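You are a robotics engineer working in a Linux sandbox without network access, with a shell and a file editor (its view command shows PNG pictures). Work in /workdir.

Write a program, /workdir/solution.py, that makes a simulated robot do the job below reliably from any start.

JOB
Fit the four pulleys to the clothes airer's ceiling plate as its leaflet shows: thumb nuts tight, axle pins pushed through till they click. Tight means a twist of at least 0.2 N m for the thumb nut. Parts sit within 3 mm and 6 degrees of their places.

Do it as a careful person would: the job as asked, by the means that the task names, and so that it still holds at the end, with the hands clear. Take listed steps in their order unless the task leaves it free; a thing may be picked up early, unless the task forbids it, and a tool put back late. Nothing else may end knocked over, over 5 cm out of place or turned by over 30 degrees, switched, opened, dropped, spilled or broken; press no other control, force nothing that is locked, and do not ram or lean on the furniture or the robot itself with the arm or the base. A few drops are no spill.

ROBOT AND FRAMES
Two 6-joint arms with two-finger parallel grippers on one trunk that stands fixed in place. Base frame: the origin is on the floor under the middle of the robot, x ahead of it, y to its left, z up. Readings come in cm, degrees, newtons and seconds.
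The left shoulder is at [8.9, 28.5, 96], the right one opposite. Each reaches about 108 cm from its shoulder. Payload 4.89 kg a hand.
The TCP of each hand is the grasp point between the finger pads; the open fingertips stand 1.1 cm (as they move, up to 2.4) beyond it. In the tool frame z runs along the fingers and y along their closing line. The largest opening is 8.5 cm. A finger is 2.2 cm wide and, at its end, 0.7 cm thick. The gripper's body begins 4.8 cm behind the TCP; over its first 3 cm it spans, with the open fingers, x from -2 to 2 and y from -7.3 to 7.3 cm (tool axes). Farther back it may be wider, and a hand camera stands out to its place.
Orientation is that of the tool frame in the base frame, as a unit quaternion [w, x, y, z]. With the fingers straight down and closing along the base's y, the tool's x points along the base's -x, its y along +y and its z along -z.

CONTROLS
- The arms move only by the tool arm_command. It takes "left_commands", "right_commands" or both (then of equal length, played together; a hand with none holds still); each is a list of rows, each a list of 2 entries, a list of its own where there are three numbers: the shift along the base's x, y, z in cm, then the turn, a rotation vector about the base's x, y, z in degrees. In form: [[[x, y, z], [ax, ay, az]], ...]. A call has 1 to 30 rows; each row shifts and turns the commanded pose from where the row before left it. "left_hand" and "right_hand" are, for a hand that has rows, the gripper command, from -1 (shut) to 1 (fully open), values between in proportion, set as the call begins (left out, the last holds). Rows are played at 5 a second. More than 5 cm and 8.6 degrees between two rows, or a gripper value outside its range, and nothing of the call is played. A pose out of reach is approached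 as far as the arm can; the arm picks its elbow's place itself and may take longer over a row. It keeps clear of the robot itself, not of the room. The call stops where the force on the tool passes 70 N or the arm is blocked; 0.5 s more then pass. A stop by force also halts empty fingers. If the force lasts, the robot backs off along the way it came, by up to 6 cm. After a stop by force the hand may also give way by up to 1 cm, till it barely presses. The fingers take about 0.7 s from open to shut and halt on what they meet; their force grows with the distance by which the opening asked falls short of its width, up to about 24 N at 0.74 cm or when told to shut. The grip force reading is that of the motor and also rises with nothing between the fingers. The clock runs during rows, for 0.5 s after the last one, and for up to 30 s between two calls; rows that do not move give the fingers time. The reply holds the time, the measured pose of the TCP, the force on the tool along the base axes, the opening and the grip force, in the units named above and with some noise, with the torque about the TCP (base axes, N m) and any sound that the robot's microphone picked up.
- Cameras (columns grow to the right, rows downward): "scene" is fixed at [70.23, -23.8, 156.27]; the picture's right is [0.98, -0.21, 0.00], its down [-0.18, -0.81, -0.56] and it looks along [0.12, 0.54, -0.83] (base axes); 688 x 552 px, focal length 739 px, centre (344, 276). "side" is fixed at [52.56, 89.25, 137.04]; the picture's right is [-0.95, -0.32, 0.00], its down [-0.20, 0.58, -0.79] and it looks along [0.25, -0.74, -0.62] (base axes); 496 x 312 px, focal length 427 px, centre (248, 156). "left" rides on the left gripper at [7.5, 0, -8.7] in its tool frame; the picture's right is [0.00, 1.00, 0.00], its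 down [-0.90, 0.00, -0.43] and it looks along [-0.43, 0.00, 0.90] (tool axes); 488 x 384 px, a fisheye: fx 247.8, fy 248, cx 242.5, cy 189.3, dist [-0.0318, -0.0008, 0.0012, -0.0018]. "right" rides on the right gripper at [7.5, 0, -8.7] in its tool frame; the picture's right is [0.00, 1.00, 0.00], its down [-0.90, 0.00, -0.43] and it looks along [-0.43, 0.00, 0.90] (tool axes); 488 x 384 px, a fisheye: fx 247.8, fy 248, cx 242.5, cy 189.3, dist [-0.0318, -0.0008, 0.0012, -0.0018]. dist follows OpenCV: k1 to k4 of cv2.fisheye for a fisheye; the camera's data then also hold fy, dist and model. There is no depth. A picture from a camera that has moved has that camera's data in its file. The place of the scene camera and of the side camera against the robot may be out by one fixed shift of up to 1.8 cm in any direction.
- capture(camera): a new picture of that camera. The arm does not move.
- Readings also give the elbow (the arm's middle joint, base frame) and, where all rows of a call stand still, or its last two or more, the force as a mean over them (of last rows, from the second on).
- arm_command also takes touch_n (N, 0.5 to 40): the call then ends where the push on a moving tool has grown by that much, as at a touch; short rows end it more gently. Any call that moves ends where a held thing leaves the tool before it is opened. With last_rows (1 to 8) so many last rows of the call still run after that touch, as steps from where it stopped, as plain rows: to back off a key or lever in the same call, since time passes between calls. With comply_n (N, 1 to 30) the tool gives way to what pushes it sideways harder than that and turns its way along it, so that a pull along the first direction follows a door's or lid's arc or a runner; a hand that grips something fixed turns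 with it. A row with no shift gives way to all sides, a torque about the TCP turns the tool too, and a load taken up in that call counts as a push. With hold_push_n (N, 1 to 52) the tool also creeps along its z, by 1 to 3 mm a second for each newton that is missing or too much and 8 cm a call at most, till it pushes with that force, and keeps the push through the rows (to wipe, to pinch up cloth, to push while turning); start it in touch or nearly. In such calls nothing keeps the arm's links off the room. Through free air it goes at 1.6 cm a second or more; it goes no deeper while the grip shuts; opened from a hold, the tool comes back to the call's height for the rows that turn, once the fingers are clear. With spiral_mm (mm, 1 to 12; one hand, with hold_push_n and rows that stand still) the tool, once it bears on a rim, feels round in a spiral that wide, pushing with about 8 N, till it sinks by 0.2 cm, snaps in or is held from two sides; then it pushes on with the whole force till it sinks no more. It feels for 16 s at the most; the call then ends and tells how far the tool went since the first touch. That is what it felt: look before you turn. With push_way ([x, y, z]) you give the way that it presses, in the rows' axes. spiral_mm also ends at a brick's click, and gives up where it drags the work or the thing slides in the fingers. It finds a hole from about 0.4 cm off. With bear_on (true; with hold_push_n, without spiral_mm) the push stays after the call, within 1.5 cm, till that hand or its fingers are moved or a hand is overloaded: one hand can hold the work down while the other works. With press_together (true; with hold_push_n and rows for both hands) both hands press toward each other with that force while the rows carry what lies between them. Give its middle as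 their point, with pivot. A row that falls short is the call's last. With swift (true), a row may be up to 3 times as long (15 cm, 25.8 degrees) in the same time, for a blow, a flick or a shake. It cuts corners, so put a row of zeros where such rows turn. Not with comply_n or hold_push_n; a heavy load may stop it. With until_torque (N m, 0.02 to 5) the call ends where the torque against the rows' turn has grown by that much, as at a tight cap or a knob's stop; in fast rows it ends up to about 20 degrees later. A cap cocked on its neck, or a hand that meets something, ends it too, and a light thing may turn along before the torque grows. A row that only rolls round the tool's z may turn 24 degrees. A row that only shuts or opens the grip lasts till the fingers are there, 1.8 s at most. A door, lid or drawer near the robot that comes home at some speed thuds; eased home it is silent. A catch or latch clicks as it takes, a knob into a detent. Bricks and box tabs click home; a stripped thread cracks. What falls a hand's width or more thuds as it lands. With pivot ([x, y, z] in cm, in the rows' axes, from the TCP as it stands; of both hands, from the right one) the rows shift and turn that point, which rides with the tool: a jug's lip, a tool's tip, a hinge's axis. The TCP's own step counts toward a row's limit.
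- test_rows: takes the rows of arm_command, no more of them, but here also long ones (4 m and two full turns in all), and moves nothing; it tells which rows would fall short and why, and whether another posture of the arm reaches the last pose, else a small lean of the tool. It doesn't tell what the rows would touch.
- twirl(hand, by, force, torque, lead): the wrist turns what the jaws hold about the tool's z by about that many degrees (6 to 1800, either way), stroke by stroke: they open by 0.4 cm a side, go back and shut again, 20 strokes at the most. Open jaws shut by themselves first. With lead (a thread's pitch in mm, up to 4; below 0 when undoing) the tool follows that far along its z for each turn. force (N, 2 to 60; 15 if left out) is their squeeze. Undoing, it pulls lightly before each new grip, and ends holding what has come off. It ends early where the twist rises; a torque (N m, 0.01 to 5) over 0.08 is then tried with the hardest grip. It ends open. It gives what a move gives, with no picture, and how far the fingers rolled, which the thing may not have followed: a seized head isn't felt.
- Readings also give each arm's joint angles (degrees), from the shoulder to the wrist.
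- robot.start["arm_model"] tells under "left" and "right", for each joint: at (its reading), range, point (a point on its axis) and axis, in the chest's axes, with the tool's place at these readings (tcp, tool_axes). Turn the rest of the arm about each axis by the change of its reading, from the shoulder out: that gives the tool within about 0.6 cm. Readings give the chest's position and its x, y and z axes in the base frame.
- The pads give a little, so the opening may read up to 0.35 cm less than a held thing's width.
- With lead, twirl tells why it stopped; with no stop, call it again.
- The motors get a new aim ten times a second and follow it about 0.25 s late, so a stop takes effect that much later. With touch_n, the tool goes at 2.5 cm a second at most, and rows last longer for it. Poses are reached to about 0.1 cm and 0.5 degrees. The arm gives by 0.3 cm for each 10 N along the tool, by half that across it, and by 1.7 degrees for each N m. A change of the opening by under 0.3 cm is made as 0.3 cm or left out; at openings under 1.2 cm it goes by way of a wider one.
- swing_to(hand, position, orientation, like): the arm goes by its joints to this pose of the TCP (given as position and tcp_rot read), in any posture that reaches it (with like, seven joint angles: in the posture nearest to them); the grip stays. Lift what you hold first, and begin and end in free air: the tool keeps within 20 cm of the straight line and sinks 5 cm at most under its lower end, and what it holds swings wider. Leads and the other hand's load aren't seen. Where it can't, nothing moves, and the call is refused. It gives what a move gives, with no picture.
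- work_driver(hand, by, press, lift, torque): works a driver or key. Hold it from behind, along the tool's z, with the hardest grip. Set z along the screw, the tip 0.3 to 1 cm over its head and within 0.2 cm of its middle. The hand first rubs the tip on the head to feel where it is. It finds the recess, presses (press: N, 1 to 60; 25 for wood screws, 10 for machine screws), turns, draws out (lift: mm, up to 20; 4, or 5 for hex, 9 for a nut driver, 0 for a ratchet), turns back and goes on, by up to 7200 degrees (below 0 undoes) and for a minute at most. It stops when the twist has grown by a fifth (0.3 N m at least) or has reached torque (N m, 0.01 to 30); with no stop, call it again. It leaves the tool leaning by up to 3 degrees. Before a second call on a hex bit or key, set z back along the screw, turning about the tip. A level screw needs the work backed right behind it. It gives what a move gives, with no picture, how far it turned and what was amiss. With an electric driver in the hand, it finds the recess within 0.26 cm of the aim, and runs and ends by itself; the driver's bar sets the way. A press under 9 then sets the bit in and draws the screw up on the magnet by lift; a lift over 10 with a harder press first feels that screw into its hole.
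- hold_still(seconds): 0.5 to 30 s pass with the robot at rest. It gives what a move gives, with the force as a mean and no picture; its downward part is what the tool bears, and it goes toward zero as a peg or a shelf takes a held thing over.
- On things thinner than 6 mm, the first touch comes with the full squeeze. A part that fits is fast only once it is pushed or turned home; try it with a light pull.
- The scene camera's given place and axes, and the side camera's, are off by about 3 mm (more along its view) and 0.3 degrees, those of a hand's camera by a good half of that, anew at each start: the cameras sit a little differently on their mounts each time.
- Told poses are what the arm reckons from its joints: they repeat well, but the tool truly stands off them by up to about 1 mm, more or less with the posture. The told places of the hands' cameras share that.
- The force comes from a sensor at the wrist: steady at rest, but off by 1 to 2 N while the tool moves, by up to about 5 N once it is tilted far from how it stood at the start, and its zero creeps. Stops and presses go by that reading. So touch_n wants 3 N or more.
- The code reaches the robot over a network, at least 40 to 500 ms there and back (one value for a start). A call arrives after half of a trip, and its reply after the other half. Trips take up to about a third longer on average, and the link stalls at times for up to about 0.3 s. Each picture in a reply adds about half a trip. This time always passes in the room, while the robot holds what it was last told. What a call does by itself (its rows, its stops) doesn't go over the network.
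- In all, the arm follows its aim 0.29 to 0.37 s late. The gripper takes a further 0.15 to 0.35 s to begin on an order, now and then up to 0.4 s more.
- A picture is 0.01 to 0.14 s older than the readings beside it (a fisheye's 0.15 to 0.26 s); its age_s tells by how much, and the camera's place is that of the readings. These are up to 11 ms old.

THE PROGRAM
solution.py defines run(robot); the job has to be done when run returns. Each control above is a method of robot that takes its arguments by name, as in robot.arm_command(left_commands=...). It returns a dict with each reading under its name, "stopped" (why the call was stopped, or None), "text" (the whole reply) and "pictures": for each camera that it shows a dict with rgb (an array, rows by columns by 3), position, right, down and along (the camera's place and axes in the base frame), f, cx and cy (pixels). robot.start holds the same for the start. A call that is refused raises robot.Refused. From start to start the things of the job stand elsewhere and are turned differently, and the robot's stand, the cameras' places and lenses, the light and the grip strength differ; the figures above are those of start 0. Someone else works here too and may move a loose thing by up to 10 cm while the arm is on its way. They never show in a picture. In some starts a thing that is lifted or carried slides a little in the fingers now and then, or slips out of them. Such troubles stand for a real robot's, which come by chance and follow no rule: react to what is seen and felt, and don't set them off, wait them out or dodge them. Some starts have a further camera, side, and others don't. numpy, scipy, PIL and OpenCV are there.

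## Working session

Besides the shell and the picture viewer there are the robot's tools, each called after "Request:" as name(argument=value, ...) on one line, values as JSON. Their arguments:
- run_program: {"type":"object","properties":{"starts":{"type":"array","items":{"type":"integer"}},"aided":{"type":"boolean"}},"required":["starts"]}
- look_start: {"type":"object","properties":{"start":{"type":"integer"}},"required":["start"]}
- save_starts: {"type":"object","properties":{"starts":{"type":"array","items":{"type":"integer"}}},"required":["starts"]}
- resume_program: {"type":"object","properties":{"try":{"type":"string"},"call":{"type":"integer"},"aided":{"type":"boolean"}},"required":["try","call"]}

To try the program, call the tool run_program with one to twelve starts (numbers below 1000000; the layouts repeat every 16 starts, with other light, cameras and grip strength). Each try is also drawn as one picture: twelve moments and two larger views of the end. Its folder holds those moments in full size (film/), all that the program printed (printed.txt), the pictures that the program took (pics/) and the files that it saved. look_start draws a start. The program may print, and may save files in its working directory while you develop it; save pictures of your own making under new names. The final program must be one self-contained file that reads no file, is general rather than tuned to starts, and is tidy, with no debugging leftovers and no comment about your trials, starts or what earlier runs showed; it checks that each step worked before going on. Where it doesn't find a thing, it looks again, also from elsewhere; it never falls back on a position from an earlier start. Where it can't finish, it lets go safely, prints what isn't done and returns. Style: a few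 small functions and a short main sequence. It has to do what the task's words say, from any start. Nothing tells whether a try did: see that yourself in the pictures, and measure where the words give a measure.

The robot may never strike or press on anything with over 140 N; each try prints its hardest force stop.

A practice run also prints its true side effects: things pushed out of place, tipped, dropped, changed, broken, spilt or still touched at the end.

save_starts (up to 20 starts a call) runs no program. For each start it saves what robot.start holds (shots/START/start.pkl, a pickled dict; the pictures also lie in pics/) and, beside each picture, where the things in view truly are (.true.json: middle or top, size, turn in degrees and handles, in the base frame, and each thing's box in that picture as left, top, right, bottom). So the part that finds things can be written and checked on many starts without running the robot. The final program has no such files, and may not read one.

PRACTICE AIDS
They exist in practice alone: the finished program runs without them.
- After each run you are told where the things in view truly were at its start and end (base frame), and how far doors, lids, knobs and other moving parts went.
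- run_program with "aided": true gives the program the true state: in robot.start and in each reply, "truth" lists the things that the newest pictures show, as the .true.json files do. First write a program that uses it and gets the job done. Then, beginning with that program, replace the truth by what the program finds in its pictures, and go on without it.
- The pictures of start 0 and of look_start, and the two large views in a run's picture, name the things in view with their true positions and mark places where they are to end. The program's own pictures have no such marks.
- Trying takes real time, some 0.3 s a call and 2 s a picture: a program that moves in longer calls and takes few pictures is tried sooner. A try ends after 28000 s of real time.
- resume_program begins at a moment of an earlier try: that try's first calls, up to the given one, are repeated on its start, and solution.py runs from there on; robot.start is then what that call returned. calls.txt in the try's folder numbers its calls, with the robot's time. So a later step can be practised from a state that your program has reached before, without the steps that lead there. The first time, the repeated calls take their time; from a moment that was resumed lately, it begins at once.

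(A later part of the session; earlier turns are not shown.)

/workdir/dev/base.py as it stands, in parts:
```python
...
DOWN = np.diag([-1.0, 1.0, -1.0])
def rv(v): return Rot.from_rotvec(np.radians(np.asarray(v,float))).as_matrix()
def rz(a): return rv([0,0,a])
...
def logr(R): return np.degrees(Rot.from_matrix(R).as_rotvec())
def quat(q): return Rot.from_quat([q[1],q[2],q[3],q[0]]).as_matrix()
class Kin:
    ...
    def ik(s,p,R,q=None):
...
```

View /workdir/v/a.png

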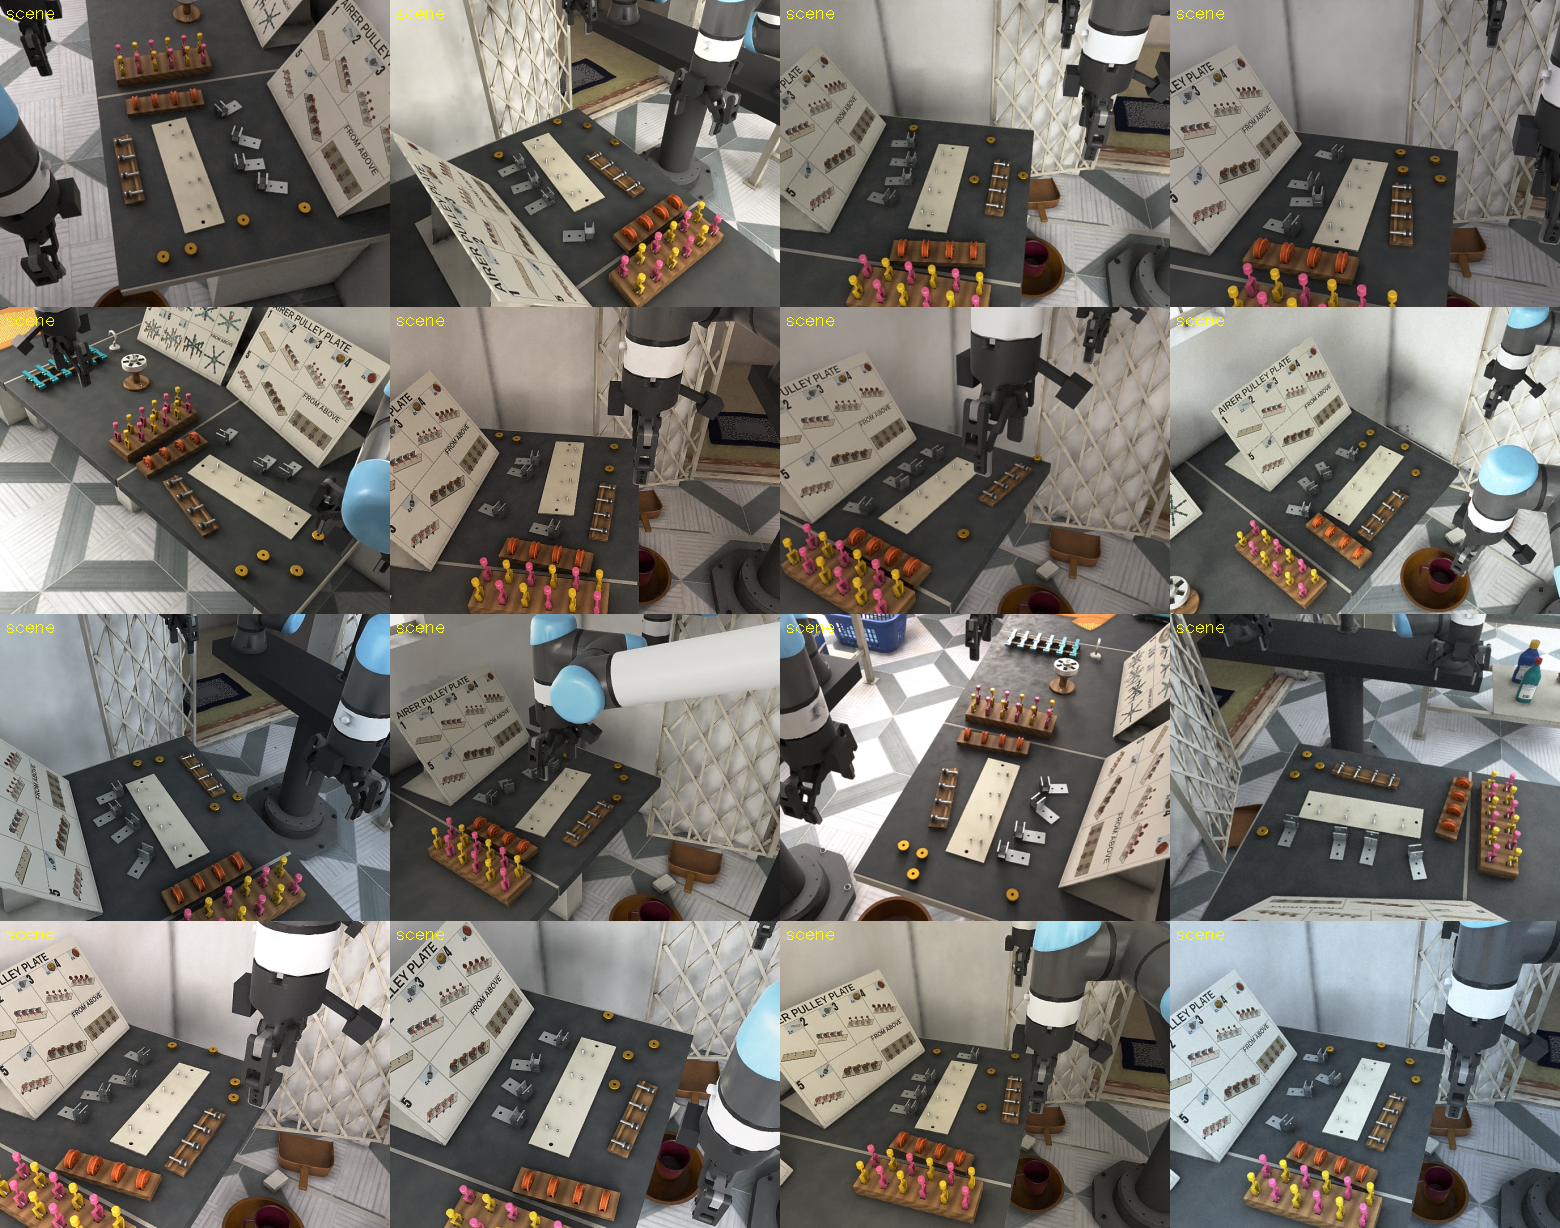

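```bash
cd /workdir; cat > dev/arm1.py <<'EOF'
np.set_printoptions(suppress=True,linewidth=200)
UP=np.array([0,0,1.])
STILL=[[0,0,0],[0,0,0]]
def attitude(yaw,lean): return rv(lean)@rz(yaw)@DOWN
class Arm:
    def __init__(s,robot,hand):
        s.robot,s.hand,s.reply=robot,hand,robot.start
        s.kin=Kin(robot.start,hand); s.sync()
    def read(s,k): return np.array(s.reply[f'{s.hand}_{k}'])
    def pose(s): return s.read('position'),quat(s.read('tcp_rot'))
    def sync(s):
        s.p,R=s.pose(); ax=np.cross(-UP,R[:,2]); n=np.linalg.norm(ax)
        s.lean=ax/max(n,1e-9)*np.degrees(np.arctan2(n,-R[2,2]))
        M=rv(-s.lean)@R@DOWN; yaw=np.degrees(np.arctan2(M[1,0],M[0,0])); j=s.read('joint angles')
        s.yaw=yaw+360*round((j[6]-j[0]-yaw)/360)
    def send(s,rows,grip=None,**kw):
        a={f'{s.hand}_commands':rows}
        if grip is not None: a[f'{s.hand}_hand']=float(np.clip(grip/4.25-1,-1,1))
        s.reply=s.robot.arm_command(**a,**kw)
    def go(s,p=None,yaw=None,lean=None,grip=None,step=4.5,still=0,**kw):
        p=s.p if p is None else np.array(p,float); yaw=s.yaw if yaw is None else yaw; lean=s.lean if lean is None else np.array(lean,float)
        n=int(max(1,np.ceil(np.linalg.norm(p-s.p)/step),np.ceil((abs(yaw-s.yaw)+np.linalg.norm(lean-s.lean))/8.4)))
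        Rs=[attitude(s.yaw+(yaw-s.yaw)*t,s.lean+(lean-s.lean)*t) for t in np.linspace(0,1,n+1)]
        rows=[[list((p-s.p)/n),list(logr(b@a.T))] for a,b in zip(Rs,Rs[1:])]+[STILL]*still
        for i in range(0,len(rows),30):
            s.send(rows[i:i+30],grip,**kw)
            if s.reply['stopped']: s.sync(); print('STOP',s.reply['stopped']); return True
        s.p,s.yaw,s.lean=p,yaw,lean
        q,R=s.pose(); print('go',s.reply['time'],s.hand[0],p.round(2),round(yaw),lean.round(),'err',(q-p).round(2),logr(R@Rs[-1].T).round(1),'F',s.read('ft_force'),'w',s.read('width'),s.read('grasp_force'),s.read('joint angles'))
        return False
    def look(s,tag):
        r=s.robot.capture(camera=s.hand); LOG.append((tag,r.get('truth'),s.reply)); print('look',len(LOG),tag); return r
    def reaches(s,p,yaw,lean):
        q=s.kin.ik(np.array(p,float),attitude(yaw,lean)); return q is not None and q[2]>18
LOG=[]
EOF
cat > dev/g1.py <<'EOF'
import pickle
def things(r):
    T=r['truth']; return T['things'] if isinstance(T,dict) else T
def pitch(yaw,a): return rz(yaw)@[0,-a,0]
def lean_for(A,p,yaw,zs=(0,7)):
    for a in range(0,45,5):
        if all(A.reaches(p+z*UP,yaw,pitch(yaw,a)) for z in zs): return pitch(yaw,a)
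def run(robot):
    L=Arm(robot,'left');T=[]
    def add(r):
        for t in things(r):
            if not any(u['name']==t['name'] and np.linalg.norm(np.array(u['centre'])-t['centre'])<1 for u in T): T.append(t)
    add(robot.start)
    L.go([72,36,96],0,[0,0,0],grip=8.5,still=1);add(L.look('survey'))
    L.go([88,30,92],0,[0,-15,0],still=1);add(L.look('survey'))
    L.go([88,10,92],-15,pitch(-15,25),still=1);add(L.look('survey'))
    L.go([76,14,95],0,[0,-5,0],still=1);add(L.look('survey'))
    get=lambda n:[t for t in T if n in t['name']]
    pl=get('plate')[0];P=np.array(pl['centre']);P[2]=72.4;py=(pl['yaw']+90+90)%180-90;PR=rz(py)
    for d,yaw,lean in (([2,0,12],0,[0,0,0]),([0,-8,7],70,[0,0,0]),([0,0,7],0,pitch(0,22)),([0,8,7],-70,[0,0,0])):
        L.go(P+PR@d,py+yaw,lean,still=1);L.look('calib')
    L.go(L.p+3*UP)
    ys=get('yoke')
    for i,t in enumerate(ys):
        yaw=(t['yaw']+180)%180-90;C=np.array(t['centre'])+rz(yaw)@[-2.475,0,0];C[2]=73.4
        lean=lean_for(L,C+2.3*UP,yaw)
        if lean is None: print('no reach',t);continue
        z=attitude(yaw,lean)[:,2]
        L.go(C-2.25*z+7*UP,yaw,lean,grip=7,still=1);L.look('yoke')
        if i==len(ys)-1:
            G=C-2.25*z
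            L.go(G+3.2*UP,grip=4.4,still=1);L.look('yoke low');L.go(G,step=1.5,touch_n=5);L.go(grip=0,still=3);L.go(G+5*UP,still=1);L.look('yoke held')
            S=P+PR@[-2.25,3.6,1.4]-2.25*(rz(py-yaw)@z)
            L.go(S+5*UP,py,rz(py-yaw)@lean);L.go(S+2.2*UP,still=1);L.look('yoke hover');L.go(S+5*UP)
            L.go(G+5*UP,yaw,lean);L.go(G+.1*UP,step=1.5,touch_n=5);L.go(grip=4.4,still=2);L.go(G+7*UP)
    held=False
    for t in get('nut'):
        C=np.array(t['centre']);yaw=-10;lean=lean_for(L,C+2*UP,yaw)
        if lean is None: print('no reach',t);continue
        z=attitude(yaw,lean)[:,2];G=C-.4*UP-2.3*z
        L.go(G+8*UP,yaw,lean,grip=6,still=1);L.look('nut')
        if not held and not lean.any():
            held=True
            L.go(G+2*UP,grip=4.2);L.go(G,step=1.5,touch_n=5);L.go(grip=0,still=3);L.go(G+7*UP)
            S=P+PR@[2.35,-3.6,4.6]
            L.go(S+4*UP,py);L.go(S,still=1);L.look('nut hover');L.go(S+4*UP)
            L.go(G+7*UP,yaw);L.go(G+.1*UP,step=1.5,touch_n=5);L.go(grip=4.2,still=2);L.go(G+8*UP)
    for i,t in enumerate(get('pin')[:2]):
        yaw=(t['yaw']+180)%180-90;G=np.array(t['centre'])+rz(yaw)@[-1.6,0,1.9]
        L.go(G+7*UP,yaw,[0,0,0],grip=6,still=1);L.look('pin')
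        if i:
            L.go(G+2*UP,grip=2,still=1);L.look('pin low');L.go(G,step=1.,touch_n=5);L.go(grip=0,still=3);L.go(G+4*UP,still=1);L.look('pin held')
            L.go(G+.05*UP,step=1.,touch_n=5);L.go(grip=2,still=2);L.go(G+9*UP)
    for i,t in enumerate(get('wheel')[1:3]):
        yaw=(t['yaw']+180)%180-90;G=np.array(t['centre'])+1.6*UP
        L.go(G+8*UP,yaw,[0,0,0],grip=7,still=1);L.look('wheel')
        if i:
            L.go(G+3*UP,grip=4.8);L.go(G,step=1.5,touch_n=5);L.go(grip=0,still=3);L.go(G+5*UP,still=1);L.look('wheel held')
            L.go(G+.05*UP,step=1.,touch_n=5);L.go(grip=4.8,still=2);L.go(G+9*UP)
    pickle.dump((T,[(a,b,{k:v for k,v in c.items() if k not in('pictures','truth')}) for a,b,c in LOG]),open('log.pkl','wb'))
EOF
cat dev/base.py dev/arm1.py dev/g1.py > solution.py; python3 -c "
import json,glob
for s in (0,5):
  for f in glob.glob(f'shots/{s}/pics/*scene.true.json'):
    print([(t['name'][-5:],t['yaw']) for t in json.load(open(f))['things']])
"
```

```text
[('plate', -86.0), (' yoke', -67.0), ('wheel', -92.0), (' yoke', -120.0), ('wheel', -92.0), (' yoke', -96.0), ('wheel', -92.0), (' yoke', -110.0), ('wheel', -92.0), ('b nut', 164.0), ('e pin', -88.0), ('b nut', -117.0), ('e pin', -88.0), ('b nut', -36.0), ('e pin', -88.0), ('b nut', 133.0)]
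[('plate', 92.0), (' yoke', -108.0), ('wheel', -95.0), (' yoke', -100.0), ('wheel', -95.0), (' yoke', -104.0), ('wheel', -95.0), (' yoke', -87.0), ('wheel', -95.0), ('b nut', -20.0), ('e pin', -93.0), ('b nut', -176.0), ('e pin', -93.0), ('b nut', -136.0), ('e pin', -93.0), ('b nut', 134.0)]
```

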